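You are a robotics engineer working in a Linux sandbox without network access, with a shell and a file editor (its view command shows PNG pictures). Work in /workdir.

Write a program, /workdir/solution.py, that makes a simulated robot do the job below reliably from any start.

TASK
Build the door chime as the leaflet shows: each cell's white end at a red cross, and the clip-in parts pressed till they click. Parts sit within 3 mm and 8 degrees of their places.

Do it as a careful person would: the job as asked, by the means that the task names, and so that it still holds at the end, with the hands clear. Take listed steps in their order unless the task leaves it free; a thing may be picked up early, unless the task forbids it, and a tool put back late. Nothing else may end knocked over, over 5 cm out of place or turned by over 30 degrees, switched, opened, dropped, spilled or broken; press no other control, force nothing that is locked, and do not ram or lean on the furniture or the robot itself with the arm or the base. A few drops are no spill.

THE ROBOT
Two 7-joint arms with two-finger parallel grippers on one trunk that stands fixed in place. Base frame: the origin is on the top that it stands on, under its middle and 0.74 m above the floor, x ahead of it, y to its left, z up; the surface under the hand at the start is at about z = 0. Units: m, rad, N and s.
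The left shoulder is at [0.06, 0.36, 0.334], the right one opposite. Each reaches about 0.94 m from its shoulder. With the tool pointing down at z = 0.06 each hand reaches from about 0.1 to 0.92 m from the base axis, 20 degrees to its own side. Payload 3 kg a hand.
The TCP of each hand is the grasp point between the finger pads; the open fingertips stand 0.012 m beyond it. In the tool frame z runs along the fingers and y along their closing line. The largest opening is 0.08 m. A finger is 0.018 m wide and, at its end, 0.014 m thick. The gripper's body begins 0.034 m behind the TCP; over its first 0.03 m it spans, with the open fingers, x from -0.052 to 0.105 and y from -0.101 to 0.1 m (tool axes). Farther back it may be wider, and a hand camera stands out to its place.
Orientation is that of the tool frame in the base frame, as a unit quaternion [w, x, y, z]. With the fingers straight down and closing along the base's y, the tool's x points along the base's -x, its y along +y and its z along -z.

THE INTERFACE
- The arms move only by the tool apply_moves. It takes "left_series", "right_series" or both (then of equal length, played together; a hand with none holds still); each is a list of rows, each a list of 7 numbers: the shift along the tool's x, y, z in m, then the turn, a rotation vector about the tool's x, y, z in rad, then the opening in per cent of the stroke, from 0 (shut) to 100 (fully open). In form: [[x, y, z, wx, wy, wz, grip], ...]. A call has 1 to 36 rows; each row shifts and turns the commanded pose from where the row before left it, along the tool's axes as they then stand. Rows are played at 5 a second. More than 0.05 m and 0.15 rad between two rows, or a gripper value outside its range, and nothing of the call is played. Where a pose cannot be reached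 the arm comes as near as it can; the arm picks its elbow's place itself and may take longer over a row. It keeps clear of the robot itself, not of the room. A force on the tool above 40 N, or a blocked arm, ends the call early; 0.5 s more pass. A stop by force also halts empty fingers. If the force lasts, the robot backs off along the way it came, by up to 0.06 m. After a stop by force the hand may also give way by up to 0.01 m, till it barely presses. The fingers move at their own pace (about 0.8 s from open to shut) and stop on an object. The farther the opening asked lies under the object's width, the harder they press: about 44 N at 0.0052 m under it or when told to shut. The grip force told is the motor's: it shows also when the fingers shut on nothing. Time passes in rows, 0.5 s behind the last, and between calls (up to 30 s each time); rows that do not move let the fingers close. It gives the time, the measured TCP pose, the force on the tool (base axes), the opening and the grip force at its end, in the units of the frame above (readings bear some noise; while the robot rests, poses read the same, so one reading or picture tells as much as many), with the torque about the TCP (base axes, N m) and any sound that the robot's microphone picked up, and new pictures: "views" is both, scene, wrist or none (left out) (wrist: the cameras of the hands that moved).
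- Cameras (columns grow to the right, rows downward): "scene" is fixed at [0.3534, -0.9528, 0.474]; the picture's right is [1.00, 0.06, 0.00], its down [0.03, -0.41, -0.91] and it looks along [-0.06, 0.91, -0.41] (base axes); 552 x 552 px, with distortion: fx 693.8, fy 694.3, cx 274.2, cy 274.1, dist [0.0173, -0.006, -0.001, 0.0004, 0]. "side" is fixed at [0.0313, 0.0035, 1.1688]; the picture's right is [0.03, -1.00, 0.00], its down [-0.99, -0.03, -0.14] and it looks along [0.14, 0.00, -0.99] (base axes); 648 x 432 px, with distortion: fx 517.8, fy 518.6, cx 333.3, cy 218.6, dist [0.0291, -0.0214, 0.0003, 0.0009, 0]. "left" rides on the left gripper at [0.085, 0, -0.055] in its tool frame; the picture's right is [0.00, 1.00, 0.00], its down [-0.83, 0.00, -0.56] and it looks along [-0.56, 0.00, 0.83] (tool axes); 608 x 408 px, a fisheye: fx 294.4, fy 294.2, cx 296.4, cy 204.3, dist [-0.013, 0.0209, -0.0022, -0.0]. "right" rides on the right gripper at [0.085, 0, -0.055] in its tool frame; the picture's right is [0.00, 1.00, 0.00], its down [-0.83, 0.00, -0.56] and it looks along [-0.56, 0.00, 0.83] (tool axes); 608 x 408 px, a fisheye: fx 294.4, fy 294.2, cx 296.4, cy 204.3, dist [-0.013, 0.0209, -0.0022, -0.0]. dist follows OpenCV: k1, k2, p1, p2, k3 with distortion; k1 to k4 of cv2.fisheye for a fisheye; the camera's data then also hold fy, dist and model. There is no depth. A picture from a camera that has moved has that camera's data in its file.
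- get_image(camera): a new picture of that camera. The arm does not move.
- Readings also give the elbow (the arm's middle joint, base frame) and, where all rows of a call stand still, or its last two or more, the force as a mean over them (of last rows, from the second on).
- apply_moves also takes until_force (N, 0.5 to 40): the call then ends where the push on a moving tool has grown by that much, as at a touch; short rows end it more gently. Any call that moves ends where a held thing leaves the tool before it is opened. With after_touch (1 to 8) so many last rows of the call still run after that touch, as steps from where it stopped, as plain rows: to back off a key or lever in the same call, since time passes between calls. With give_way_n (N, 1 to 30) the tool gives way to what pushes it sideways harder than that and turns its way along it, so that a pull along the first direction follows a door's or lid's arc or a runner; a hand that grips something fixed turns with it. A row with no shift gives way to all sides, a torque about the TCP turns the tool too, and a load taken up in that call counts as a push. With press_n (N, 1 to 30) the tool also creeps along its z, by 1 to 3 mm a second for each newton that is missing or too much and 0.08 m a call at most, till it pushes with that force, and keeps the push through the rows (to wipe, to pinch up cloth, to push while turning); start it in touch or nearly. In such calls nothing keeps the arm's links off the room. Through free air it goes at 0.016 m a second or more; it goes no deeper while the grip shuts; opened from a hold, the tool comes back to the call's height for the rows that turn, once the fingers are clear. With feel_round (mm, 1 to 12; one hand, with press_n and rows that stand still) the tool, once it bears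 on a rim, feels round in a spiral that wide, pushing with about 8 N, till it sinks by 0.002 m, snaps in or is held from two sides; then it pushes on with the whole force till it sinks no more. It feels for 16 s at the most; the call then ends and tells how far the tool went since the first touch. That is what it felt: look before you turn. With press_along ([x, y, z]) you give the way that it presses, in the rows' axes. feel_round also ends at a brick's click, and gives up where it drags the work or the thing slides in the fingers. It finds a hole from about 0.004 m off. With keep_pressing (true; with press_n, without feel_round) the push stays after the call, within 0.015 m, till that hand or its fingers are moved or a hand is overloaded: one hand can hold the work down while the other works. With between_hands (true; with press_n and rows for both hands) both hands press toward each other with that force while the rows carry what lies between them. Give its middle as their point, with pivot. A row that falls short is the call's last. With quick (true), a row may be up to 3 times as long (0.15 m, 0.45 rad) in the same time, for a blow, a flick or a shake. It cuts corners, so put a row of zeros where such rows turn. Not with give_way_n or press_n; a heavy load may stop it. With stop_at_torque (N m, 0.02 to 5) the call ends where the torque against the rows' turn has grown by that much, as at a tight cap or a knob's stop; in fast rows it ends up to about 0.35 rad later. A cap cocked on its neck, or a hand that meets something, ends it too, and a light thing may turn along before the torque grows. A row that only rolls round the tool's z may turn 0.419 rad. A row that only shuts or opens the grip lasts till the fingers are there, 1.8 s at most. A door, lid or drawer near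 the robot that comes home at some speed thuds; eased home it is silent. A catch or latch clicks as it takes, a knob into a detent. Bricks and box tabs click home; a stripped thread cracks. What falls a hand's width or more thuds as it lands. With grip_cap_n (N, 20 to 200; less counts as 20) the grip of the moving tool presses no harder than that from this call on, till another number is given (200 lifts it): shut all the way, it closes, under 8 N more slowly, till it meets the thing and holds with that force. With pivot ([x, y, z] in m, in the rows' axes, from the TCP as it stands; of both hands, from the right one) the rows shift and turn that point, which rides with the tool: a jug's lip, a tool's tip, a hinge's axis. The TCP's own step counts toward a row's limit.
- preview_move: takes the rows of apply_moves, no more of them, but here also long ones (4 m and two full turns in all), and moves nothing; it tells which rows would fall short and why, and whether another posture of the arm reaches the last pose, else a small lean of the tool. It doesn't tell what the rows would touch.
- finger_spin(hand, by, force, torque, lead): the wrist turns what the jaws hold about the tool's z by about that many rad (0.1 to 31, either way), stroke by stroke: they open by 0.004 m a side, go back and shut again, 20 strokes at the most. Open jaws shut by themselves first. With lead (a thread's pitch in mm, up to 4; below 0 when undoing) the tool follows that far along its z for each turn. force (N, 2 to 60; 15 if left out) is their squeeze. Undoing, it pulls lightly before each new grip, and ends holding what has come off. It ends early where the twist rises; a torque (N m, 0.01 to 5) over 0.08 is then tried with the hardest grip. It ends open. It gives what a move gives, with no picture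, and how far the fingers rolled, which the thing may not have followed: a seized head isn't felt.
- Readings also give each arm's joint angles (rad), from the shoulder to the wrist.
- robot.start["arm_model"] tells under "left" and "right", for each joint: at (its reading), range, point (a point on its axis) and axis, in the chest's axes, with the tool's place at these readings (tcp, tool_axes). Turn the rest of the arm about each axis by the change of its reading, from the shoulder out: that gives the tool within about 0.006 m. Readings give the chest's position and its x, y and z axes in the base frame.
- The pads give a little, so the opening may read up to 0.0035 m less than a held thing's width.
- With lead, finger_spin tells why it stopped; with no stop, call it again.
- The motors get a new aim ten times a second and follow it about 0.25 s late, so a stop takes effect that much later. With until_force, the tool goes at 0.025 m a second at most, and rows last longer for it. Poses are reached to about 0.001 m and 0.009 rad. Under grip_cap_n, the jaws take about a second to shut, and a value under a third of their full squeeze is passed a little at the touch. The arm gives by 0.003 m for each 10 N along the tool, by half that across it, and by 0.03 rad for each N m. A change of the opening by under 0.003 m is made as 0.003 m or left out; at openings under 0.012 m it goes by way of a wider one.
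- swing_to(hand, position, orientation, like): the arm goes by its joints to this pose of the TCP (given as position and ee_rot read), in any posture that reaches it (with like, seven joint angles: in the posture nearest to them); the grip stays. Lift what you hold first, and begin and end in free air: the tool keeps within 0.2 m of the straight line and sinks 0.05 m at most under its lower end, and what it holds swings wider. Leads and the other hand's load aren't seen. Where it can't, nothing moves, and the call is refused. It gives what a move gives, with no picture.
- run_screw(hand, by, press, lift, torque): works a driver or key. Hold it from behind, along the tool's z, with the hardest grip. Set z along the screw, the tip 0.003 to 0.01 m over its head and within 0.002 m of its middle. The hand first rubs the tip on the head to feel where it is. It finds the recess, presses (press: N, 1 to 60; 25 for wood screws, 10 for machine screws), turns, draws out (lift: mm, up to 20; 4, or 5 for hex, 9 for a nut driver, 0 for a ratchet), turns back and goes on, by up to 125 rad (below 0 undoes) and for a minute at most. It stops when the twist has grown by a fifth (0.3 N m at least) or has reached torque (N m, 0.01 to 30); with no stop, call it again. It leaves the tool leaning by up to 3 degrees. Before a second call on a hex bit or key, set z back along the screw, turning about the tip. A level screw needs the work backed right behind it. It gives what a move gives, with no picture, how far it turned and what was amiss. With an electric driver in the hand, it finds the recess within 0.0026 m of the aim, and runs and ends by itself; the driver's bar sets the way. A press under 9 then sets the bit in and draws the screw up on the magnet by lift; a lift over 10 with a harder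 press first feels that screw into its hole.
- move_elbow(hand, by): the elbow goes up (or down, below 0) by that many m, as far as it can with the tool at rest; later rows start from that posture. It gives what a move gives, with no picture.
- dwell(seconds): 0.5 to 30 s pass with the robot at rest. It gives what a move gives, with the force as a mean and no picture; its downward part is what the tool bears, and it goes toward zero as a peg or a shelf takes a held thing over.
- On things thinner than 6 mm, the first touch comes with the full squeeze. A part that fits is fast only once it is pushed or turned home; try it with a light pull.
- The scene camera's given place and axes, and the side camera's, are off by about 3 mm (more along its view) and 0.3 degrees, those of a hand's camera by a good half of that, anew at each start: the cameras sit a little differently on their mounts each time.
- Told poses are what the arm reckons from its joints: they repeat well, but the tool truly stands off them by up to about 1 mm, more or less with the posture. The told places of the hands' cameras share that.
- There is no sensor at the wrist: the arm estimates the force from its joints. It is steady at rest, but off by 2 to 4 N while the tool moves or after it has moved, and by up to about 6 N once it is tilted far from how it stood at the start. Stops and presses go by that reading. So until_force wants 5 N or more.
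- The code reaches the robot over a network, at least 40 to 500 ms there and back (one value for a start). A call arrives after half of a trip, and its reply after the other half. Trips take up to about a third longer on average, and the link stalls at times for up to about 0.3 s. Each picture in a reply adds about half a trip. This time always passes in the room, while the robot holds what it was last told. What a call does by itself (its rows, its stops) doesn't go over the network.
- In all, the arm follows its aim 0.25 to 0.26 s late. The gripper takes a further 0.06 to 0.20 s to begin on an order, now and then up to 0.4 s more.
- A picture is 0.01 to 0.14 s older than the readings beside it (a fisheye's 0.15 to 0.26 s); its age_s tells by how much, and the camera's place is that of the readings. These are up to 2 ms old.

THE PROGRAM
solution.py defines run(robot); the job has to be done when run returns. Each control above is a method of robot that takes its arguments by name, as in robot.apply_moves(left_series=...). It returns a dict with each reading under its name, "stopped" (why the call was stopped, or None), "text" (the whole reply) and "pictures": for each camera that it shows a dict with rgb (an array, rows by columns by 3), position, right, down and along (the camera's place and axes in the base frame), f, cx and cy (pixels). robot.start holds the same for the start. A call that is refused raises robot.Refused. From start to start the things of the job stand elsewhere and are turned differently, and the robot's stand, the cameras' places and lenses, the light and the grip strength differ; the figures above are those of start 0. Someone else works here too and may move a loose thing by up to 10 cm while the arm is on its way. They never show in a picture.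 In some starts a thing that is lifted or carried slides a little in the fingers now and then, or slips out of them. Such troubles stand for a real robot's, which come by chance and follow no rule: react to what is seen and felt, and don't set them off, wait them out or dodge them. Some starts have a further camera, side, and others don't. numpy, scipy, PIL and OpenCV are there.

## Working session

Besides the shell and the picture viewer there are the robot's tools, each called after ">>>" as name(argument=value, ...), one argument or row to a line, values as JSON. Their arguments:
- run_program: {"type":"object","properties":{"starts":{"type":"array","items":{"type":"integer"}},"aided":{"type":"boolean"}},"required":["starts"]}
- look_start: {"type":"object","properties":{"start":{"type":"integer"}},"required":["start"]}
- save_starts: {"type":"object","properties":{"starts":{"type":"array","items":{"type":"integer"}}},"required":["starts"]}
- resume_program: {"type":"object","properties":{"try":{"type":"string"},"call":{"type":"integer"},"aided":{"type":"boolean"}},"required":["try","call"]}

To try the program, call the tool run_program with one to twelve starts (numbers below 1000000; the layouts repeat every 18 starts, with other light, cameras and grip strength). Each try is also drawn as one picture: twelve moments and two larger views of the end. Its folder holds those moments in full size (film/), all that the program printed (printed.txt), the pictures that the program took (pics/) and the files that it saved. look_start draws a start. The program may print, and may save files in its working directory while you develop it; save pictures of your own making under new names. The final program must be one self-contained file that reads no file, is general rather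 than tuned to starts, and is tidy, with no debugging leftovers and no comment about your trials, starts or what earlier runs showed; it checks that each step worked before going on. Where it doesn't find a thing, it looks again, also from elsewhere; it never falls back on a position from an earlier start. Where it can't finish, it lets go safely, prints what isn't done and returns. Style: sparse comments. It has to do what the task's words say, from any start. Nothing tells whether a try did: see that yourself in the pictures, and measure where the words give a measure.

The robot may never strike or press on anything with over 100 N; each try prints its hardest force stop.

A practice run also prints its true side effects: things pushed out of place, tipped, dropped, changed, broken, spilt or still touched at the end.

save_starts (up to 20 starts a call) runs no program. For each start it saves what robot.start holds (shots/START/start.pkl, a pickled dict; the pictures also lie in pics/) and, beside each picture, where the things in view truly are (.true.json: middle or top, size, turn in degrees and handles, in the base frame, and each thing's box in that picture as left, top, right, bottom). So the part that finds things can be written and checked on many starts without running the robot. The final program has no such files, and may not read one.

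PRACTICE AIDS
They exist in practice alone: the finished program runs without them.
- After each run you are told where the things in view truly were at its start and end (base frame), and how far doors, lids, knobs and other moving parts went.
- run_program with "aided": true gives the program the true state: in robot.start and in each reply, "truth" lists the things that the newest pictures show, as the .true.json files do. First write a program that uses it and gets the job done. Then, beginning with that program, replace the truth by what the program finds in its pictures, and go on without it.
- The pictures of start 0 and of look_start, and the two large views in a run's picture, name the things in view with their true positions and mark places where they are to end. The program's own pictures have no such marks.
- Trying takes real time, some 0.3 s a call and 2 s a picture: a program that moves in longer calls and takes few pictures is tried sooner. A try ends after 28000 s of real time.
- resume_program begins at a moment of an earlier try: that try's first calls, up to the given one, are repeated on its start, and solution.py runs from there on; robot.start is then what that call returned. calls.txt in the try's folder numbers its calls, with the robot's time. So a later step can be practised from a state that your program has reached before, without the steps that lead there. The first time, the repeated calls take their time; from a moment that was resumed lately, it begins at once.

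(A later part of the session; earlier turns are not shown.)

```bash
cd /workdir; cat > x.py <<'E'
from pd import *
for k in (MOUNT,TERMINAL,COIL,STRAP,CELL,SHORT_RESONATOR):
  for up in k.rests: print(k.name,up,[(t,[round(g.width*1e3) for g in shifting_grips(k,tuple(up),(0,t,0))][::2]) for t in (0,15,30,37,45)])
E
python x.py; python - <<'E'
import sys; sys.path.insert(0,'/workdir')
from truth import things
for t in things(12):
    if 'bar' in t['name'] and 'mount' not in t['name'] or 'rack' in t['name'] or 'tray' in t['name']: print(t)
E
```

```text
bar mount [1. 0. 0.] [(0, [18, 23]), (15, [18, 23]), (30, [18, 23]), (37, [18]), (45, [18])]
bar mount [0. 0. 1.] [(0, [16, 18]), (15, [16, 18]), (30, [16, 18]), (37, [16]), (45, [])]
bar mount [0. 1. 0.] [(0, [16, 23]), (15, [16, 23]), (30, [16]), (37, [16]), (45, [16])]
bar mount [-0. -0. -1.] [(0, [16, 18]), (15, [16, 18]), (30, [16, 18]), (37, [16]), (45, [])]
terminal block [1. 0. 0.] [(0, [48, 22]), (15, [48, 22]), (30, [22]), (37, [22]), (45, [22])]
terminal block [0. 0. 1.] [(0, [14, 48]), (15, [14]), (30, [14]), (37, []), (45, [])]
terminal block [-0. -0. -1.] [(0, [14, 48]), (15, [14]), (30, [14]), (37, []), (45, [])]
terminal block [0. 1. 0.] [(0, [14, 22]), (15, [14, 22]), (30, [14]), (37, [14]), (45, [14])]
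coil [1. 0. 0.] [(0, [52, 32]), (15, [32]), (30, [32]), (37, [32]), (45, [32])]
coil [0. 0. 1.] [(0, [24, 52]), (15, [24, 52]), (30, [24]), (37, [24]), (45, [])]
coil [-0. -0. -1.] [(0, [24]), (15, [24]), (30, [24]), (37, []), (45, [])]
strap [0. 0. 1.] [(0, [18, 64]), (15, [18]), (30, [18]), (37, []), (45, [])]
strap [1. 0. 0.] [(0, [64, 12]), (15, [12]), (30, [12]), (37, []), (45, [])]
strap [0. 1. 0.] [(0, [18, 12]), (15, [18, 12]), (30, [12]), (37, [12]), (45, [12])]
cell [0. 0. 1.] [(0, [50, 26]), (15, [50, 26]), (30, [26]), (37, []), (45, [])]
cell [1. 0. 0.] [(0, [26, 26]), (15, [26, 26]), (30, [26, 26]), (37, [26, 26]), (45, [])]
cell [-1. -0. -0.] [(0, [26, 26]), (15, [26, 26]), (30, [26, 26]), (37, [26, 26]), (45, [])]
short resonator [0. 1. 0.] [(0, [62, 34]), (15, [62, 34]), (30, [34]), (37, []), (45, [])]
short resonator [0. 0. 1.] [(0, [62, 20]), (15, [62, 20]), (30, [20]), (37, []), (45, [])]
short resonator [1. 0. 0.] [(0, [20, 34]), (15, [20, 34]), (30, [20]), (37, [20]), (45, [20])]
short resonator [-0. -0. -1.] [(0, [62, 20]), (15, [62, 20]), (30, [20]), (37, []), (45, [])]
{'name': 'long tone bar', 'centre': [0.45, 0.205, 0.019], 'size': [0.2, 0.003, 0.026], 'yaw': -90.0, 'tilt': 0, 'foot_top_z': [0.006, 0.032], 'box': [238, -34, 410, -20]}
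{'name': 'short tone bar', 'centre': [0.5, 0.205, 0.019], 'size': [0.17, 0.003, 0.026], 'yaw': -90.0, 'tilt': 0, 'foot_top_z': [0.006, 0.032], 'box': [252, 4, 396, 14]}
```

```bash
cd /workdir; for s in 59 70 72 73 76 78 81 82 85 87 89; do echo == $s; W=170 ./l2.sh 023_start$s 0 5000 | awk '/FORCED DROP (long|short)|move (long|short) tone/{p=1} p' | grep "FORCED\|PRINT\|fallen\|taker\|at part\|move\|left the tool" | head -24 | cut -c1-140; done
```

```text
== 59
1527.1 move long tone bar left (449.3 505.0 19.0 mm) (0 0 1) -> (293.1 219.5 18.0 mm) (0 0 1) True
1539.0 at part [-0.5 -0.1 -0.1 mm | 0.2 -0.0 -0.1 deg]
1550.9 FORCED DROP long tone bar 0.559 (293.1 244.4 104.2 mm)
1553.1 PRINT forced drop; trying again
1562.3 fallen 0.996 False <0.998> (293.6 207.9 25.0 mm) 0   [v171] l
1571.1 fallen 0.997 False <0.949 0.999> (294.0 220.9 42.5 mm) -0.411   [v173] l
1605.1 move short tone bar left (498.8 505.0 19.0 mm) (0 0 1) -> (394.4 218.9 18.0 mm) (0 0 1) True
1614.8 at part [-0.0 0.1 0.3 mm | 0.1 0.2 0.2 deg]
1643.3 PRINT left: ['coil']
== 70
1165.1 move long tone bar right (399.8 255.0 19.0 mm) (0 0 1) -> (242.6 -30.5 18.0 mm) (0 0 1) True
1182.9 at part [-0.6 -1.1 0.5 mm | 0.0 -0.3 0.4 deg]
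1186.6 FORCED DROP long tone bar 0.181 (388.1 212.8 87.3 mm)
1188.9 PRINT forced drop; trying again
1203.7 fallen 0.802 True <0.813> (393.4 248.2 25.0 mm) 3.73e-15   [v145] l
1209.6 fallen 0.813 True <0.653 0.869> (394.1 249.5 17.8 mm) -0.257   [v147] l
1214.0 move short tone bar left (449.3 255.5 19.0 mm) (0 0 1) -> (342.6 -30.5 18.0 mm) (0 0 1) True
1226.7 at part [0.3 0.3 0.1 mm | 0.0 0.0 0.3 deg]
1279.0 at part [-0.2 -0.0 -0.3 mm | -0.3 0.2 0.0 deg]
1289.2    stop: stopped (right hand): the held thing left the tool[-0.1, 0.6, 1.0] z 359.2 w 0.0
1289.2 PRINT the right arm stopped: stopped (right hand): the held thing left the tool
1291.6 fallen 0.87 True <0.883> (235.9 165.1 25.0 mm) 0   [v154] r
1303.1 fallen 0.784 True <0.896 0.915> (224.8 173.9 3.4 mm) -0.309   [v156] r
1326.8 at part [-0.1 -0.1 2.7 mm | 0.2 0.4 0.1 deg]
1326.8 PRINT the fingers met something on their way to the long tone bar; trying again
1349.2 fallen 0.741 True <0.674 0.867> (223.6 174.6 2.0 mm) -0.529   [v160] r
1368.9 at part [0.2 0.8 3.0 mm | 0.0 0.1 0.2 deg]
1368.9 PRINT the fingers met something on their way to the long tone bar; trying again
1392.8 fallen 0.74 True <0.665 0.858> (224.0 174.6 4.1 mm) -0.795   [v164] r
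1415.6 at part [0.4 -0.7 2.8 mm | -0.1 0.0 0.1 deg]
1415.6 PRINT the fingers met something on their way to the long tone bar; trying again
1436.9 fallen 0.744 True <0.661 0.865> (224.3 174.5 3.8 mm) -0.261   [v168] r
1455.7 at part [0.3 -0.8 2.7 mm | -0.0 -0.1 0.1 deg]
1455.7 PRINT the fingers met something on their way to the long tone bar; trying again
== 72
1227.3 move long tone bar right (350.0 304.7 19.0 mm) (0 0 1) -> (195.9 17.6 18.0 mm) (0 0 1) True
1246.9 at part [0.3 0.4 0.3 mm | -0.1 -0.2 0.4 deg]
1251.2 FORCED DROP long tone bar 0.137 (346.5 272.0 86.9 mm)
1254.1 PRINT forced drop; trying again
1270.2 fallen 0.787 True <0.809> (319.4 286.4 25.0 mm) 0   [v122] l
1293.2 fallen 0.498 False <0 0.238> (365.4 182.9 153.3 mm) 9.49   [v124] l
1293.2 PRINT the long tone bar is not where it was; trying again
1298.0 fallen 0.722 True <0.745> (317.6 286.3 25.0 mm) 6.21e-15   [v125] l
1323.0 fallen 0.556 False <1.32e-05 0.25> (354.9 274.1 120.7 mm) 10.5   [v127] l
1323.0 PRINT the long tone bar is not where it was; trying again
1328.3 fallen 0.729 True <0.751> (318.2 286.6 25.0 mm) 6.21e-15   [v128] l
1332.1 fallen 0.697 True <0.722> (319.7 286.1 25.0 mm) 1.24e-15   [v129] l
1335.2 fallen 0.323 True <0.374> (329.1 288.9 25.0 mm) 1.24e-15   [v130] l
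1352.9 fallen 0.554 True <0.556> (313.4 280.5 25.0 mm) 1.49e-14   [v131] r
1371.2 fallen 0.647 False <0.627> (69.0 -717.0 25.0 mm) 0   [v132] r
1380.6 fallen 0.445 False <0.105 0> (167.7 -785.7 112.5 mm) 15.7   [v134] r
1380.6 PRINT the long tone bar is not where it was; trying again
1385.3 fallen 0.339 False <0> (-1.3 -952.3 25.0 mm) -2.36e-14   [v135] r
1388.9 fallen 0.0671 False <0.0339> (-83.9 -677.8 25.0 mm) 1.24e-15   [v136] r
1392.7 fallen 0.109 False <0.142> (388.4 -682.0 25.0 mm) -1.24e-15   [v137] r
1395.7 fallen 0.325 False <0> (-363.9 -916.2 25.0 mm) -2.73e-14   [v138] r
1399.4 fallen 0.158 False <0.113> (35.0 -690.6 25.0 mm) 0   [v139] r
1404.5 fallen 0.1 False <0.0881> (-57.4 -681.6 25.0 mm) 2.48e-15   [v140] r
1409.7 fallen 0.358 False <0.393> (252.9 -722.8 25.0 mm) 0   [v141] r
== 73
1319.0 move long tone bar left (449.5 505.7 19.0 mm) (0 0 1) -> (297.3 219.8 18.0 mm) (0 0 1) True
1327.6 at part [-0.4 -0.7 -0.1 mm | 0.2 0.2 -0.1 deg]
1340.8 FORCED DROP long tone bar 0.201 (306.4 240.9 114.4 mm)
1343.4 PRINT forced drop; trying again
1352.3 fallen 0.975 True <0.965> (294.0 212.0 25.0 mm) -1.24e-15   [v161] l
1374.7 fallen 0.868 True <0.725 0.868> (295.3 217.6 31.7 mm) 0   [v163] r
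1374.7 PRINT no hand gets at the fallen long tone bar; trying again
1378.3 PRINT no hand gets at the fallen long tone bar; trying again
1379.3 PRINT no hand gets at the fallen long tone bar; trying again
1380.5 PRINT no hand gets at the fallen long tone bar; trying again
1381.7 PRINT no hand gets at the fallen long tone bar; trying again
1382.8 PRINT no hand gets at the fallen long tone bar; trying again
1383.8 PRINT no hand gets at the fallen long tone bar; trying again
1385.0 PRINT no hand gets at the fallen long tone bar; trying again
1385.0 PRINT GAVE UP 12 no hand gets at the fallen long tone bar
1395.2 move short tone bar left (499.2 506.2 19.0 mm) (0 0 1) -> (397.3 219.9 18.0 mm) (0 0 1) True
1403.3 at part [0.7 0.0 0.0 mm | -0.2 0.3 0.0 deg]
1407.9    stop r6 the held thing left the tool[0.1, 1.0, 1.7] z 89.3 w 0.0
1407.9 PRINT the left arm stopped: stopped in row 6 (left hand): the held thing left the tool
1411.8 fallen 0.898 False <0.948> (495.1 480.3 25.0 mm) 1.24e-15   [v166] l
1417.5 fallen 0.978 False <0.865 0.995> (493.6 479.9 40.0 mm) 0.288   [v168] l
1417.5 move short tone bar left (493.6 480.0 27.0 mm) (0 0 1) -> (397.3 219.9 18.0 mm) (0 0 1) True
1426.2 at part [0.1 0.2 -0.5 mm | -0.2 0.2 0.1 deg]
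1441.5 PRINT the left arm stopped: stopped in row 1 (left hand): the force on the tool passed its limit at 40 N (the readings are from after
== 76
 978.1 move long tone bar left (448.8 305.2 19.0 mm) (0 0 1) -> (295.5 20.2 18.0 mm) (0 0 1) True
 986.3 at part [0.0 -0.4 0.3 mm | 0.2 -0.3 -0.2 deg]
1024.5 move short tone bar left (499.2 304.7 19.0 mm) (0 0 1) -> (393.9 19.3 18.0 mm) (0 0 1) True
1034.5 at part [0.1 0.4 -0.1 mm | 0.4 -0.2 0.1 deg]
1038.8 FORCED DROP short tone bar 0.323 (478.6 241.8 89.9 mm)
1041.1 PRINT forced drop; trying again
1044.7 fallen 0.448 True <0.465> (503.1 218.3 25.0 mm) -2.48e-15   [v134] l
1060.0 fallen 0.773 True <0.909 0.621> (514.0 225.8 4.0 mm) -0.87   [v136] l
1075.2 at part [-0.0 0.3 1.2 mm | -0.0 0.1 0.2 deg]
1081.0    stop r7 the held thing left the tool[-0.2, 0.0, -0.4] z 190.4 w 0.0
1081.0 PRINT the right arm stopped: stopped in row 7 (right hand): the held thing left the tool
1088.7 fallen 0.276 False <0.0487> (447.2 84.7 25.0 mm) -1.24e-15   [v138] l
1092.2 fallen 0.421 False <0.339> (498.5 216.6 25.0 mm) 0   [v139] l
1097.0 fallen 0.207 False <0> (676.4 -262.8 25.0 mm) 2.48e-15   [v140] l
1100.3 fallen 0.212 False <0.391> (504.1 226.0 25.0 mm) 6.21e-15   [v141] l
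1103.1 fallen 0.462 False <0.0262> (302.6 -90.1 25.0 mm) 0   [v142] l
1111.7 fallen 0.435 False <0.497> (226.0 -689.5 25.0 mm) 0   [v143] r
1116.5 fallen 0.548 False <0 0.0439> (294.4 -728.6 139.4 mm) 12.3   [v145] r
1116.5 PRINT the short tone bar is not where it was; trying again
1120.8 fallen 0.0864 False <0> (797.1 -530.7 25.0 mm) -8.7e-15   [v146] r
1124.0 fallen 0.436 False <0.622> (307.5 -703.0 25.0 mm) 0   [v147] r
1129.3 fallen 0.54 False <0.0216 0> (465.4 -982.4 -406.6 mm) 6.46   [v149] r
1129.3 PRINT the short tone bar is not where it was; trying again
1133.4 fallen 0.212 True <0.0203> (151.1 -714.0 25.0 mm) -1.24e-15   [v150] r
== 78
1083.8 move long tone bar left (398.5 305.5 19.0 mm) (0 0 1) -> (245.4 16.5 18.0 mm) (0 0 1) True
1098.7 at part [0.3 0.1 0.8 mm | -0.1 -0.1 0.0 deg]
1104.7 FORCED DROP long tone bar 0.419 (336.3 181.1 94.2 mm)
1107.4 PRINT forced drop; trying again
1110.2 fallen 0.693 True <0.715> (358.7 192.9 25.0 mm) 0   [v118] l
1120.2 fallen 0.712 True <0.859 0.791> (358.1 194.2 3.4 mm) -0.277   [v120] l
1140.3 at part [0.2 0.9 3.2 mm | 0.4 -0.2 0.1 deg]
1140.3 PRINT the fingers met something on their way to the long tone bar; trying again
1165.4 fallen 0.726 True <0.828 0.877> (358.4 193.6 3.0 mm) 0.255   [v124] l
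1189.6 at part [0.1 0.2 3.2 mm | 0.1 0.0 0.3 deg]
1189.6 PRINT the fingers met something on their way to the long tone bar; trying again
1215.9 fallen 0.722 True <0.825 0.878> (357.9 193.4 2.6 mm) 4.35e-15   [v128] l
1239.5 at part [0.7 0.2 3.1 mm | -0.2 0.1 0.1 deg]
1239.5 PRINT the fingers met something on their way to the long tone bar; trying again
1266.1 fallen 0.715 True <0.831 0.876> (359.1 193.1 2.4 mm) 0.00152   [v132] l
1281.7 PRINT the long tone bar is not where it was; trying again
1314.9 fallen 0.738 True <0.831 0.892> (358.6 193.7 2.7 mm) -0.257   [v136] l
1336.4 at part [-0.1 0.1 3.1 mm | -0.5 0.1 0.0 deg]
1336.4 PRINT the fingers met something on their way to the long tone bar; trying again
1359.1 fallen 0.73 True <0.826 0.878> (358.6 193.6 3.1 mm) -1.86e-15   [v140] l
1374.3 PRINT the long tone bar is not where it was; trying again
1405.0 fallen 0.738 True <0.834 0.895> (358.2 193.6 2.4 mm) -0.256   [v144] l
1426.9 at part [0.2 0.8 3.0 mm | -0.2 0.1 -0.1 deg]
1426.9 PRINT the fingers met something on their way to the long tone bar; trying again
== 81
1061.8 move long tone bar left (450.3 255.7 19.0 mm) (0 0 1) -> (293.8 -33.0 18.0 mm) (0 0 1) True
1073.0 at part [0.0 -0.1 0.4 mm | -0.1 0.1 0.4 deg]
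1105.8 move short tone bar left (500.5 255.0 19.0 mm) (0 0 1) -> (393.5 -32.3 18.0 mm) (0 0 1) True
1115.2 at part [0.2 0.1 -0.1 mm | 0.0 0.3 0.0 deg]
1118.8 FORCED DROP short tone bar 0.173 (495.7 233.5 86.8 mm)
1121.0 PRINT forced drop; trying again
1124.5 fallen 0.864 True <0.877> (485.2 241.5 25.0 mm) 0   [v149] l
1132.3 fallen 0.903 True <0.465 0.948> (485.2 244.0 17.9 mm) -0.295   [v151] l
1132.3 PRINT no hand gets at the fallen short tone bar; trying again
1135.0 PRINT no hand gets at the fallen short tone bar; trying again
1136.0 PRINT no hand gets at the fallen short tone bar; trying again
1136.9 PRINT no hand gets at the fallen short tone bar; trying again
1137.8 PRINT no hand gets at the fallen short tone bar; trying again
1138.7 PRINT no hand gets at the fallen short tone bar; trying again
1139.6 PRINT no hand gets at the fallen short tone bar; trying again
1140.5 PRINT no hand gets at the fallen short tone bar; trying again
1140.5 PRINT GAVE UP 13 no hand gets at the fallen short tone bar
1141.4 PRINT left: ['long resonator', 'short tone bar']
== 82
 906.1 move long tone bar right (350.0 254.5 19.0 mm) (0 0 1) -> (196.3 -28.9 18.0 mm) (0 0 1) True
 920.7 at part [1.1 -0.0 0.5 mm | -0.1 -0.2 0.0 deg]
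 923.9 FORCED DROP long tone bar 0.126 (345.4 223.0 86.7 mm)
 926.0 PRINT forced drop; trying again
 938.2 fallen 0.814 True <0.821> (359.8 248.1 25.0 mm) -6.21e-15   [v111] l
 945.7 fallen 0.871 True <0.89 0.889> (361.9 244.9 20.0 mm) 1.71   [v113] l
 948.8 move short tone bar left (400.0 255.3 19.0 mm) (0 0 1) -> (296.3 -29.5 18.0 mm) (0 0 1) True
 959.9 at part [0.3 0.1 -0.1 mm | 0.1 -0.1 -0.1 deg]
1008.2 at part [0.2 0.1 0.2 mm | 0.1 -0.2 0.1 deg]
1028.2 taker [0.0 -1.6 0.3 mm | 0.3 -0.1 -0.1 deg]   [v122] l
1029.4 taker 0.0026 0.0254
1060.7 PRINT left: []
== 85
1154.6 move long tone bar right (450.5 205.3 19.0 mm) (0 0 1) -> (292.8 -81.8 18.0 mm) (0 0 1) True
1169.9 at part [-0.3 -0.1 -0.1 mm | -0.1 -0.2 0.1 deg]
1174.2 FORCED DROP long tone bar 0.127 (446.8 176.1 86.5 mm)
1177.2 PRINT forced drop; trying again
1194.1 fallen 0.787 True <0.791> (458.8 203.0 25.0 mm) 0   [v137] l
1199.8 fallen 0.856 True <0.612 0.904> (460.1 201.4 16.5 mm) 1.24e-15   [v139] l
1203.7 move short tone bar left (499.5 204.2 19.0 mm) (0 0 1) -> (392.8 -81.4 18.0 mm) (0 0 1) True
1217.7 at part [0.1 0.4 0.3 mm | 0.0 0.0 -0.4 deg]
1264.5 at part [-0.3 -0.1 -0.6 mm | 0.1 -0.2 -0.1 deg]
1287.3 taker [-0.2 -0.4 0.2 mm | -0.0 0.0 -0.1 deg]   [v147] l
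1288.8 taker 0.0025 0.0252
1327.2 PRINT left: []
== 87
1199.5 move long tone bar left (448.8 305.0 19.0 mm) (0 0 1) -> (295.6 19.7 18.0 mm) (0 0 1) True
1209.0 at part [0.0 -0.6 0.0 mm | -0.1 -0.1 -0.1 deg]
1214.4 FORCED DROP long tone bar 0.291 (418.9 231.5 89.7 mm)
1217.8 PRINT forced drop; trying again
1222.4 fallen 0.783 True <0.804> (410.9 253.9 25.0 mm) -1.24e-15   [v138] l
1238.3 fallen 0.777 True <0.916 0.783> (415.8 261.4 6.4 mm) 1.57   [v140] l
1257.3 at part [0.5 0.4 1.1 mm | -0.1 -0.1 0.2 deg]
1274.3 taker [-0.1 0.6 -0.2 mm | 0.1 0.1 0.2 deg]   [v143] l
1275.9 taker 0.0025 0.0253
1337.4 move short tone bar left (499.5 304.7 19.0 mm) (0 0 1) -> (394.7 18.9 18.0 mm) (0 0 1) True
1349.1 at part [-0.1 0.2 -0.2 mm | -0.2 0.2 -0.2 deg]
1382.0 PRINT left: []
== 89
1227.3 move long tone bar left (448.3 254.7 19.0 mm) (0 0 1) -> (292.9 -28.5 18.0 mm) (0 0 1) True
1241.8 at part [0.6 -0.2 0.1 mm | 0.0 0.0 0.1 deg]
1274.5 move short tone bar left (499.0 255.2 19.0 mm) (0 0 1) -> (392.3 -29.7 18.0 mm) (0 0 1) True
1284.8 at part [-0.3 -0.6 -0.2 mm | -0.2 -0.2 -0.2 deg]
1288.7 FORCED DROP short tone bar 0.11 (497.2 239.9 86.6 mm)
1291.3 PRINT forced drop; trying again
1295.3 fallen 0.877 True <0.877> (485.1 250.0 25.0 mm) 1.24e-15   [v153] l
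1302.0 fallen 0.92 True <0.47 0.963> (484.0 251.5 16.4 mm) 0   [v155] l
1315.3 PRINT the short tone bar is not where it was; trying again
1344.5 fallen 0.92 True <0.439 0.968> (484.5 251.0 17.0 mm) -0.266   [v159] l
1358.2 PRINT the short tone bar is not where it was; trying again
1389.4 fallen 0.919 True <0.471 0.965> (484.4 250.7 17.5 mm) 0.532   [v163] l
1402.4 PRINT the short tone bar is not where it was; trying again
1429.8 fallen 0.919 True <0.451 0.965> (484.9 250.8 16.4 mm) 0.531   [v167] l
1442.8 PRINT the short tone bar is not where it was; trying again
1471.1 fallen 0.925 True <0.469 0.967> (484.6 250.2 17.5 mm) 0.268   [v171] l
1484.8 PRINT the short tone bar is not where it was; trying again
1516.9 fallen 0.922 True <0.465 0.967> (484.8 251.1 18.0 mm) -1.86e-14   [v175] l
1529.9 PRINT the short tone bar is not where it was; trying again
1557.1 fallen 0.924 True <0.445 0.966> (484.9 250.3 15.7 mm) -0.00263   [v179] l
1570.6 PRINT the short tone bar is not where it was; trying again
1599.2 fallen 0.921 True <0.442 0.968> (484.3 251.2 17.5 mm) 0   [v183] l
1612.0 PRINT the short tone bar is not where it was; trying again
1612.0 PRINT GAVE UP 13 the short tone bar is not where it was
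```

```bash
cd /workdir; ls runs/022_start54 | grep -v "^v[0-9]" ; wc -l runs/022_start54/calls.txt; head -5 runs/022_start54/calls.txt | cut -c1-200; grep -n "move long tone" runs/022_start*/log.txt | cut -c1-140; for r in 018_start3 019_start3 020_start4 016_start1 022_start54 023_start82; do grep "real" runs/$r/log.txt | tail -1; done; ls exp; cat mksub.py
```

```text
calls.txt
film
film.png
log.txt
noway0641.pkl
pics
printed.txt
solution.py
495 runs/022_start54/calls.txt
1 1.8 s apply_moves
2 3.5 s apply_moves
3 5.7 s swing_to
4 8.0 s apply_moves
5 9.5 s apply_moves
runs/022_start54/log.txt:387:1041.3 move long tone bar right (349.5 305.5 19.0 mm) (0 0 1) -> (195.7 18.9 18.0 mm) (0 0 1) True
runs/022_start55/log.txt:477:1159.6 move long tone bar left (449.8 505.8 19.0 mm) (0 0 1) -> (294.1 220.2 18.0 mm) (0 0 1) True
runs/022_start56/log.txt:422:1250.7 move long tone bar left (401.5 155.5 19.0 mm) (0 0 1) -> (247.3 -131.3 18.0 mm) (0 0 1) True
runs/022_start57/log.txt:404: 893.0 move long tone bar left (449.5 305.0 19.0 mm) (0 0 1) -> (296.2 19.1 18.0 mm) (0 0 1) True
runs/022_start61/log.txt:396:1027.3 move long tone bar right (450.5 205.3 19.0 mm) (0 0 1) -> (295.5 -80.0 18.0 mm) (0 0 1) True
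runs/022_start62/log.txt:381:1044.5 move long tone bar left (399.5 156.5 19.0 mm) (0 0 1) -> (244.0 -127.8 18.0 mm) (0 0 1) True
runs/022_start65/log.txt:384: 952.1 move long tone bar left (451.8 153.5 19.0 mm) (0 0 1) -> (295.7 -128.5 18.0 mm) (0 0 1) True
runs/022_start66/log.txt:378: 858.3 move long tone bar left (449.5 205.5 19.0 mm) (0 0 1) -> (293.3 -80.8 18.0 mm) (0 0 1) True
runs/022_start68/log.txt:365: 940.3 move long tone bar left (450.7 306.3 19.0 mm) (0 0 1) -> (296.7 19.2 18.0 mm) (0 0 1) True
runs/022_start70/log.txt:396: 966.5 move long tone bar right (398.2 254.7 19.0 mm) (0 0 1) -> (243.9 -29.9 18.0 mm) (0 0 1) True
runs/022_start70/log.txt:409:1008.1 move long tone bar left (359.0 207.4 9.1 mm) (0 0 1) -> (470.0 480.0 0.0 mm) (0 0 1) False
runs/022_start70/log.txt:417:1040.5 move long tone bar left (363.6 201.2 15.9 mm) (0 0 1) -> (243.9 -29.9 18.0 mm) (0 0 1) True
runs/022_start70/log.txt:429:1071.3 move long tone bar right (360.4 204.2 10.6 mm) (0 0 1) -> (470.0 -500.0 0.0 mm) (0 0 1) False
runs/022_start70/log.txt:443:1122.0 move long tone bar right (358.1 205.3 9.2 mm) (0 0 1) -> (470.0 -500.0 0.0 mm) (0 0 1) False
runs/022_start70/log.txt:459:1187.1 move long tone bar right (347.0 222.1 10.2 mm) (0 0 1) -> (470.0 -500.0 0.0 mm) (0 0 1) False
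runs/022_start70/log.txt:467:1225.0 move long tone bar right (359.5 206.8 8.6 mm) (0 0 1) -> (470.0 -500.0 0.0 mm) (0 0 1) False
runs/022_start71/log.txt:421:1024.1 move long tone bar left (449.3 255.5 19.0 mm) (0 0 1) -> (294.4 -29.7 18.0 mm) (0 0 1) True
 404.0   [v045] left real 1447 cpu 72
1135.2   [v123] left real 6024 cpu 112
1054.5   [v125] left real 4852 cpu 97
common.py
e1.py
e10.py
e11.py
e12.py
e2.py
e3.py
e4.py
e5.py
e6.py
e7.py
e8.py
e9.py
log.py
sub.py
t3.py
import sys,pickle,json,subprocess
picks=eval(sys.argv[1]); keys={round(float(pickle.load(open(f'shots/{s}/start.pkl','rb'))['left_position'][0]),4):v for s,v in picks.items()}
open('/tmp/sub.py','w').write(open(sys.argv[2] if len(sys.argv)>2 else 'exp/sub.py').read().replace('{KEYS}',repr(keys)))
subprocess.run(['./build.sh','exp/log.py','/tmp/sub.py']); print(keys)
```

```bash
cd /workdir; python show2.py 023s72:122,123,124 023s76:135,136,139 023s73:162,163 023s78:120
```

```text
(no output)
```

View /workdir/v/a.png

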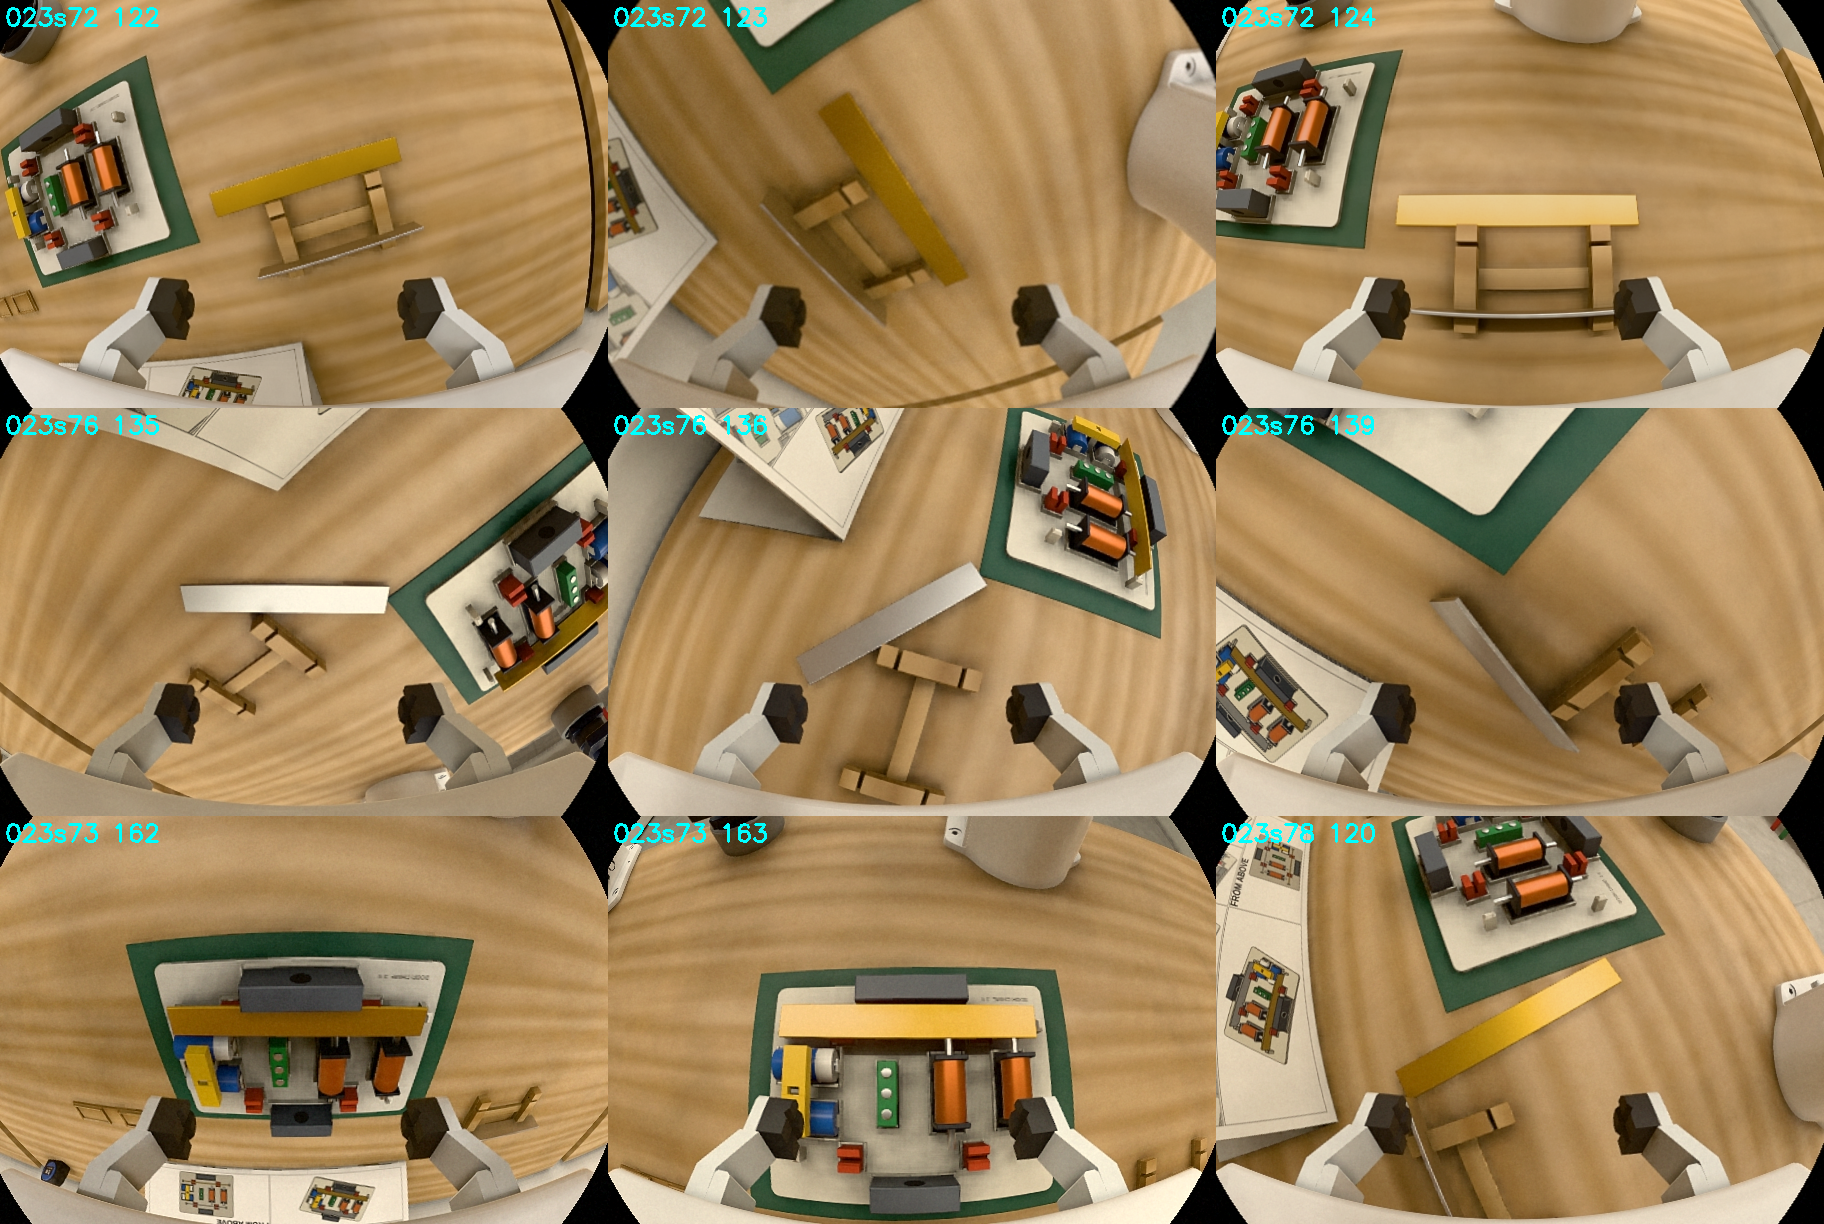

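```bash
cd /workdir; cat > x.py <<'E'
from dev import *
import time
def sc(v,kind):
    return [(s,p) for (s,p) in scene_of(v) if s is not kind.shape]
for run,fs,kind,near in (('023_start72',(122,123,124,126,127),LONG_BAR,(.319,.286)),('023_start76',(134,135,136,138,139,141),SHORT_BAR,(.51,.22))):
  for f in fs:
    v=loadv(f'runs/{run}/v{f:03d}.pkl'); chart=Chart(frame((*near,.025)),.22,1.5*MM); t=time.time()
    out=[]
    for flat in (False,True):
        s,top=find_bar([v],kind,chart,np.arange(0,180,2),sc(v,kind),flat=flat); out.append((round(float(s),2),(top[:2,3]*1e3).round().tolist(),round(np.arctan2(top[1,0],top[0,0])/DEG)))
    px=v.project(np.array([*near,.003])).astype(int)
    print(run,f,out,v.image[px[1],px[0]],'cam z %.0f'%(v.pose[2,3]*1e3),'t %.1f'%(time.time()-t))
E
python x.py
```

```text
023_start72 122 [(0.1, [362.0, 492.0], 88), (0.79, [319.0, 284.0], 90)] [159. 114.   4.] cam z 294 t 0.6
023_start72 123 [(0.08, [411.0, 183.0], 86), (0.45, [314.0, 269.0], 90)] [131.  91.   3.] cam z 192 t 0.4
023_start72 124 [(0.48, [336.0, 284.0], 90), (0.18, [328.0, 283.0], 90)] [231. 196. 128.] cam z 226 t 0.6
023_start72 126 [(0.07, [412.0, 173.0], 86), (0.46, [314.0, 269.0], 90)] [132.  90.   0.] cam z 199 t 0.6
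023_start72 127 [(0.56, [336.0, 283.0], 90), (0.28, [326.0, 283.0], 90)] [217. 193. 123.] cam z 229 t 0.6
023_start76 134 [(0.22, [448.0, 57.0], 92), (0.44, [502.0, 218.0], 46)] [140. 126. 107.] cam z 301 t 0.6
023_start76 135 [(0.32, [465.0, 53.0], 92), (0.77, [516.0, 208.0], 46)] [251. 243. 219.] cam z 203 t 0.5
023_start76 136 [(0.32, [452.0, 69.0], 92), (0.52, [506.0, 224.0], 46)] [151. 140. 122.] cam z 234 t 0.5
023_start76 138 [(0.2, [448.0, 24.0], 92), (0.23, [583.0, 25.0], 90)] [158. 143. 121.] cam z 299 t 0.5
023_start76 139 [(0.45, [499.0, 207.0], 66), (0.07, [506.0, 210.0], 68)] [126. 110.  89.] cam z 136 t 0.8
023_start76 141 [(0.23, [506.0, 230.0], 66), (0.15, [316.0, 133.0], 0)] [120. 102.  78.] cam z 300 t 0.6
```

```bash
cd /workdir; cat > e1.py <<'E'
from ed import sub
s=open('/workdir/src/c_xchart.py').read()
i=s.index('def under_top')
s=s[:i]+'''def under_top(kind):
    """A bar's pose in the frame of its upper edge."""
    return frame(-2 * kind.centre)


def find_line(views, images, kind, chart, yaws, scene, allowed, pattern):
    """The best score of a pattern along a bar's length, and where that is. pattern(values, along) scores each cell."""
    def scores(values, known):
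        clear = chart.over(known, about(1), about(4 + 3 * chart.cell / MM)) > 0.99
        return pattern(values, lambda rise: chart.over((np.tanh(np.maximum(rise, 0)) - 0.25) * clear, about(kind.body[0] / MM), about(0.5)) / 0.75)
    values, shown = gather(views, images, chart.points, scene)
    inside = np.linalg.norm(chart.offsets, axis=-1) < (chart.middle - 2) * chart.cell
    return chart.search([averaged(values, shown), shown.any(0) & allowed & inside], scores, yaws)


def find_top(views, kind, chart, yaws, scene, allowed):
    """Finds the upper edge of a standing bar in the chart's plane."""
    def ridge(glint, along):
        beside = np.maximum(*(chart.over(glint, about(0.5), about(1, (3 + 3 * chart.cell / MM) * side)) for side in (1, -1)))
        return along((chart.over(glint, about(0.5), about(1)) - beside) / 20)
    return find_line(views, [view.image @ GLINTS[kind] for view in views], kind, chart, yaws, scene, allowed, ridge)


def find_face(view, kind, chart, yaws, scene, allowed, side=0):
    """Finds the broad face of a bar in the chart's plane, or its border on one side."""
    def borders(sheen, along):
        band = 1 + 2.5 * chart.cell / MM
        fall = (chart.over(sheen, about(0.5), (-band, 0)) - chart.over(sheen, about(0.5), (0, band))) / 0.16
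        if side:
            return along(side * fall)
        upper, lower, halves = along(fall), along(-fall), range(round(0.005 / chart.cell), round(0.017 / chart.cell))
        return np.max([np.minimum(np.roll(upper, -half, 1), np.roll(lower, half + odd, 1)) for half in halves for odd in (0, 1)], 0)
    sheen = np.clip(np.log((np.maximum(view.image, 0) + 14) / (SHADES[WOOD, 0] + 14)) @ SHEENS[kind], -0.15, 0.7)
    sheen[cv2.dilate(np.uint8(view.paints == MAT), np.ones((3, 3), np.uint8)) > 0] = 0
    return find_line([view], [sheen], kind, chart, yaws, scene, allowed, borders)


def crossed(views, lines):
    """The ends of a line from what the views make of it: where their planes of sight cross."""
    origins, lines = np.array([view.pose[:3, 3] for view in views]), np.array(lines)
    normals = unit(np.cross(lines[:, :3, 0], lines[:, :3, 3] - origins))
    if np.linalg.norm(np.cross(normals, normals[0]), axis=1).max() < 0.3:
        return None
    ends = lines[:, :3, 3].mean(0) + np.outer((-0.08, 0.08), lines[:, :3, 0].mean(0))
    return ends + (np.sum(normals * origins, 1) - ends @ normals.T) @ normals @ np.linalg.inv(normals.T @ normals + 0.003 * np.eye(3))


def spot_bar(view, kind, near, scene, allowed):
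    """The score and the rough place and heading of what looks most like a bar that lies near a place."""
    chart, yaws = Chart(frame((*near[:2], 0.02)), 0.22, 1.5 * MM), np.arange(0, 180, 2)
    options = find_top([view], kind, chart, yaws, scene, allowed(chart.points)), find_face(view, kind, chart, yaws, scene, allowed(chart.points))
    return max(options, key=lambda option: option[0])


def measure_bar(views, kind, middle, scene, lying):
    """Measures a bar, from about that frame at its middle, by its face or by its upper edge; gives the score and its pose."""
    for turn, step, reach in ((12, 1, 0.045), (2, 0.25, 0.02)):
        chart, yaws = Chart(middle, 0.135, 0.6 * MM), np.arange(-turn, turn + 0.1, step)
        near, edges, scores = np.abs(chart.offsets[..., 1]) < reach + 0.012 * lying, [], []
        for side in (1, -1) if lying else (0,):
            found = [(view, *(find_face(view, kind, chart, yaws, scene, near, side) if lying else find_top([view], kind, chart, yaws, scene, near)))
                     for view in views]
            found = [option for option in found if option[1] > 0.25]
            edges.append(crossed([view for view, _, _ in found], [line for _, _, line in found]) if found else None)
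            scores += [score for _, score, _ in found]
        if any(edge is None for edge in edges):
            return 0.0, None
        ends = np.mean(edges, 0)
        along = unit(ends[1] - ends[0])
        level = unit(np.cross(EZ, along))
        middle = frame(ends.mean(0), np.c_[along, level, np.cross(along, level)])
    if not lying:
        return np.mean(scores), middle @ under_top(kind)
    across = (edges[0] - edges[1]).mean(0)
    across -= along * (across @ along)
    upward = unit(across) * np.copysign(1, across[2])
    pose = frame(middle[:3, 3] - 1.5 * MM * EZ, np.c_[along, np.cross(upward, along), upward]) @ frame(-kind.centre)
    return np.mean(scores) * (0.02 < np.linalg.norm(across) < 0.032), pose
'''
s=s.replace('''GLINTS = {SHORT_BAR: (-0.47, 0, 1), LONG_BAR: (-0.1, 1.4, -1.5)}
''','''GLINTS = {SHORT_BAR: (-0.47, 0, 1), LONG_BAR: (-0.1, 1.4, -1.5)}
# The same for its broad face, in log colour.
SHEENS = {SHORT_BAR: (-1, 0, 1), LONG_BAR: (-2, 3.8, -1)}
''')
open('/workdir/src/c_xchart.py','w').write(s)
E
python e1.py; cat > fb3.py <<'E'
from dev import *
import time,re,glob
def sc(v,kind): return [(s,p) for (s,p) in scene_of(v) if s is not kind.shape]+[(LEAFLET,v.d['leaflet'])]
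def desc(kind,p): return p is not None and '%s yaw %.1f pitch %.1f roll %.1f'%((apply(p,kind.centre)*1e3).round(1),np.arctan2(p[1,0],p[0,0])/DEG,np.arcsin(p[2,0])/DEG,np.arccos(p[2,2])/DEG)
CASES=[('72',(123,124),1,(.319,.286)),('72',(126,127),1,(.319,.286)),('76',(135,136),0,(.51,.22)),('76',(139,141),0,(.51,.22)),('76',(138,139),0,(.51,.22)),('73',(162,163),1,(.295,.21)),('78',(119,120),1,(.358,.19)),('70',(146,147),1,(.39,.25)),('70',(155,156),1,(.23,.17)),
 ('81',(150,151),0,(.485,.24)),('89',(154,155),0,(.485,.25)),('87',(139,140),1,(.41,.26)),('82',(112,113),1,(.36,.25)),('85',(138,139),1,(.46,.2)),('59',(172,173),1,(.29,.21)),('73',(167,168),0,(.495,.48))]
if __name__=='__main__':
  for run,fs,k,near in CASES:
    kind=BARS[k]; vs=[loadv(f'runs/023_start{run}/v{f:03d}.pkl') for f in fs]; t=time.time(); scene=sc(vs[0],kind)
    sp=[spot_bar(v,kind,np.array(near),scene,lambda p:True) for v in vs]
    print(run,fs,[(round(float(s),2),(top[:2,3]*1e3).round().tolist(),round(np.arctan2(top[1,0],top[0,0])/DEG)) for s,top in sp],'t %.1f'%(time.time()-t))
    top=max(sp,key=lambda o:o[0])[1]
    for lying in (0,1):
        s,p=measure_bar(vs,kind,top,scene,lying); print('    ',lying,'%.2f'%s,desc(kind,p))
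        if lying and p is not None:
            p,q=fit(vs,kind.shape,p,scene,ASKEW,(6,3,2)); print('      fit %.2f'%q,desc(kind,p),'t %.1f'%(time.time()-t))
E
python fb3.py
```

```text
72 (123, 124) [(0.87, [316.0, 277.0], 90), (0.88, [326.0, 301.0], 90)] t 2.5
     0 0.00 False
     1 0.97 [321.5 293.8   0.2] yaw 90.2 pitch 0.6 roll 87.7
      fit 0.58 [322.4 293.6  -1.1] yaw 90.3 pitch 0.2 roll 90.5 t 5.1
72 (126, 127) [(0.87, [316.0, 292.0], 90), (0.89, [325.0, 300.0], 90)] t 1.6
     0 0.00 False
     1 0.97 [321.4 292.9   0.8] yaw 90.1 pitch 0.2 roll 87.9
      fit 0.62 [322.3 293.    0.4] yaw 90.1 pitch 0.5 roll 88.2 t 3.4
76 (135, 136) [(0.87, [522.0, 219.0], 46), (0.87, [516.0, 233.0], 48)] t 1.5
     0 0.00 False
     1 0.93 [513.8 225.8   2.2] yaw 46.4 pitch -0.7 roll 90.0
      fit 0.75 [513.6 225.7   1.4] yaw 46.3 pitch -0.6 roll 90.0 t 3.5
76 (139, 141) [(0.81, [507.0, 221.0], 68), (0.6, [512.0, 224.0], 66)] t 1.5
     0 0.00 False
     1 0.00 False
76 (138, 139) [(0.76, [514.0, 225.0], 66), (0.81, [507.0, 221.0], 68)] t 1.6
     0 0.00 False
     1 0.00 False
73 (162, 163) [(0.85, [304.0, 211.0], 88), (0.77, [292.0, 220.0], 90)] t 1.7
     0 0.00 False
     1 0.77 [295.9 215.5  32.9] yaw 89.6 pitch -2.1 roll 73.6
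      fit 0.54 [295.5 216.2  30.7] yaw 89.0 pitch 0.4 roll 88.0 t 4.1
78 (119, 120) [(0.88, [369.0, 184.0], 8), (0.88, [369.0, 201.0], 8)] t 1.4
     0 0.00 False
     1 0.98 [358.4 194.1   1.5] yaw 8.0 pitch -0.1 roll 87.0
      fit 0.71 [358.6 194.5   1.4] yaw 7.6 pitch 0.6 roll 90.3 t 3.4
70 (146, 147) [(0.97, [391.0, 251.0], 110), (0.98, [395.0, 249.0], 110)] t 1.3
     0 0.00 False
     1 0.99 [394.3 249.7  15.7] yaw 110.6 pitch -0.0 roll 90.0
      fit 0.42 [394.5 250.3  16.3] yaw 110.3 pitch -0.3 roll 91.2 t 3.1
70 (155, 156) [(0.9, [238.0, 177.0], 138), (0.9, [224.0, 172.0], 138)] t 1.4
     0 0.00 False
     1 0.99 [224.1 174.6   2. ] yaw 137.8 pitch -0.8 roll 88.3
      fit 0.81 [224.5 174.4   1.7] yaw 138.1 pitch -1.0 roll 89.1 t 3.7
81 (150, 151) [(0.87, [484.0, 243.0], 84), (0.98, [485.0, 243.0], 84)] t 2.1
     0 0.00 False
     1 0.94 [485.6 243.8  15.3] yaw 83.1 pitch -0.4 roll 90.0
      fit 0.61 [485.7 244.1  15.6] yaw 83.1 pitch -0.4 roll 91.9 t 4.3
89 (154, 155) [(0.87, [481.0, 252.0], 88), (0.98, [485.0, 251.0], 88)] t 1.4
     0 0.00 False
     1 0.94 [484.5 251.4  13.7] yaw 87.0 pitch -0.0 roll 87.3
      fit 0.58 [484.4 251.3  14.4] yaw 87.0 pitch 0.0 roll 92.1 t 3.3
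87 (139, 140) [(0.9, [419.0, 252.0], 48), (0.9, [412.0, 260.0], 48)] t 1.4
     0 0.00 False
     1 0.98 [415.8 261.8   3.9] yaw 47.9 pitch 1.9 roll 88.4
      fit 0.60 [415.5 261.4   3.9] yaw 47.7 pitch 1.8 roll 87.5 t 3.2
82 (112, 113) [(0.98, [362.0, 247.0], 94), (0.98, [363.0, 247.0], 94)] t 1.3
     0 0.00 False
     1 0.00 False
85 (138, 139) [(0.96, [457.0, 200.0], 92), (0.94, [462.0, 196.0], 92)] t 1.3
     0 0.00 False
     1 0.98 [460.5 201.3  14.3] yaw 91.0 pitch 0.0 roll 90.0
      fit 0.46 [460.3 201.9  15.3] yaw 90.9 pitch -0.2 roll 91.9 t 3.2
59 (172, 173) [(0.92, [281.0, 249.0], 90), (1.0, [294.0, 226.0], 90)] t 1.6
     0 0.96 [294.4 220.5  30.7] yaw 89.7 pitch -0.0 roll 0.0
     1 0.00 [294.1 224.6  41.3] yaw 89.7 pitch -0.2 roll 56.6
      fit 0.21 [293.4 219.4  42.3] yaw 89.8 pitch -0.1 roll 41.5 t 4.6
73 (167, 168) [(0.8, [506.0, 475.0], 74), (0.98, [488.0, 471.0], 74)] t 1.6
     0 0.92 [493.4 480.1  27.1] yaw 73.0 pitch 0.0 roll 0.0
     1 0.00 [493.4 480.1  38.6] yaw 73.1 pitch 0.1 roll 89.9
      fit 0.15 [492.9 480.3  39.4] yaw 71.4 pitch -3.2 roll 107.9 t 3.8
```

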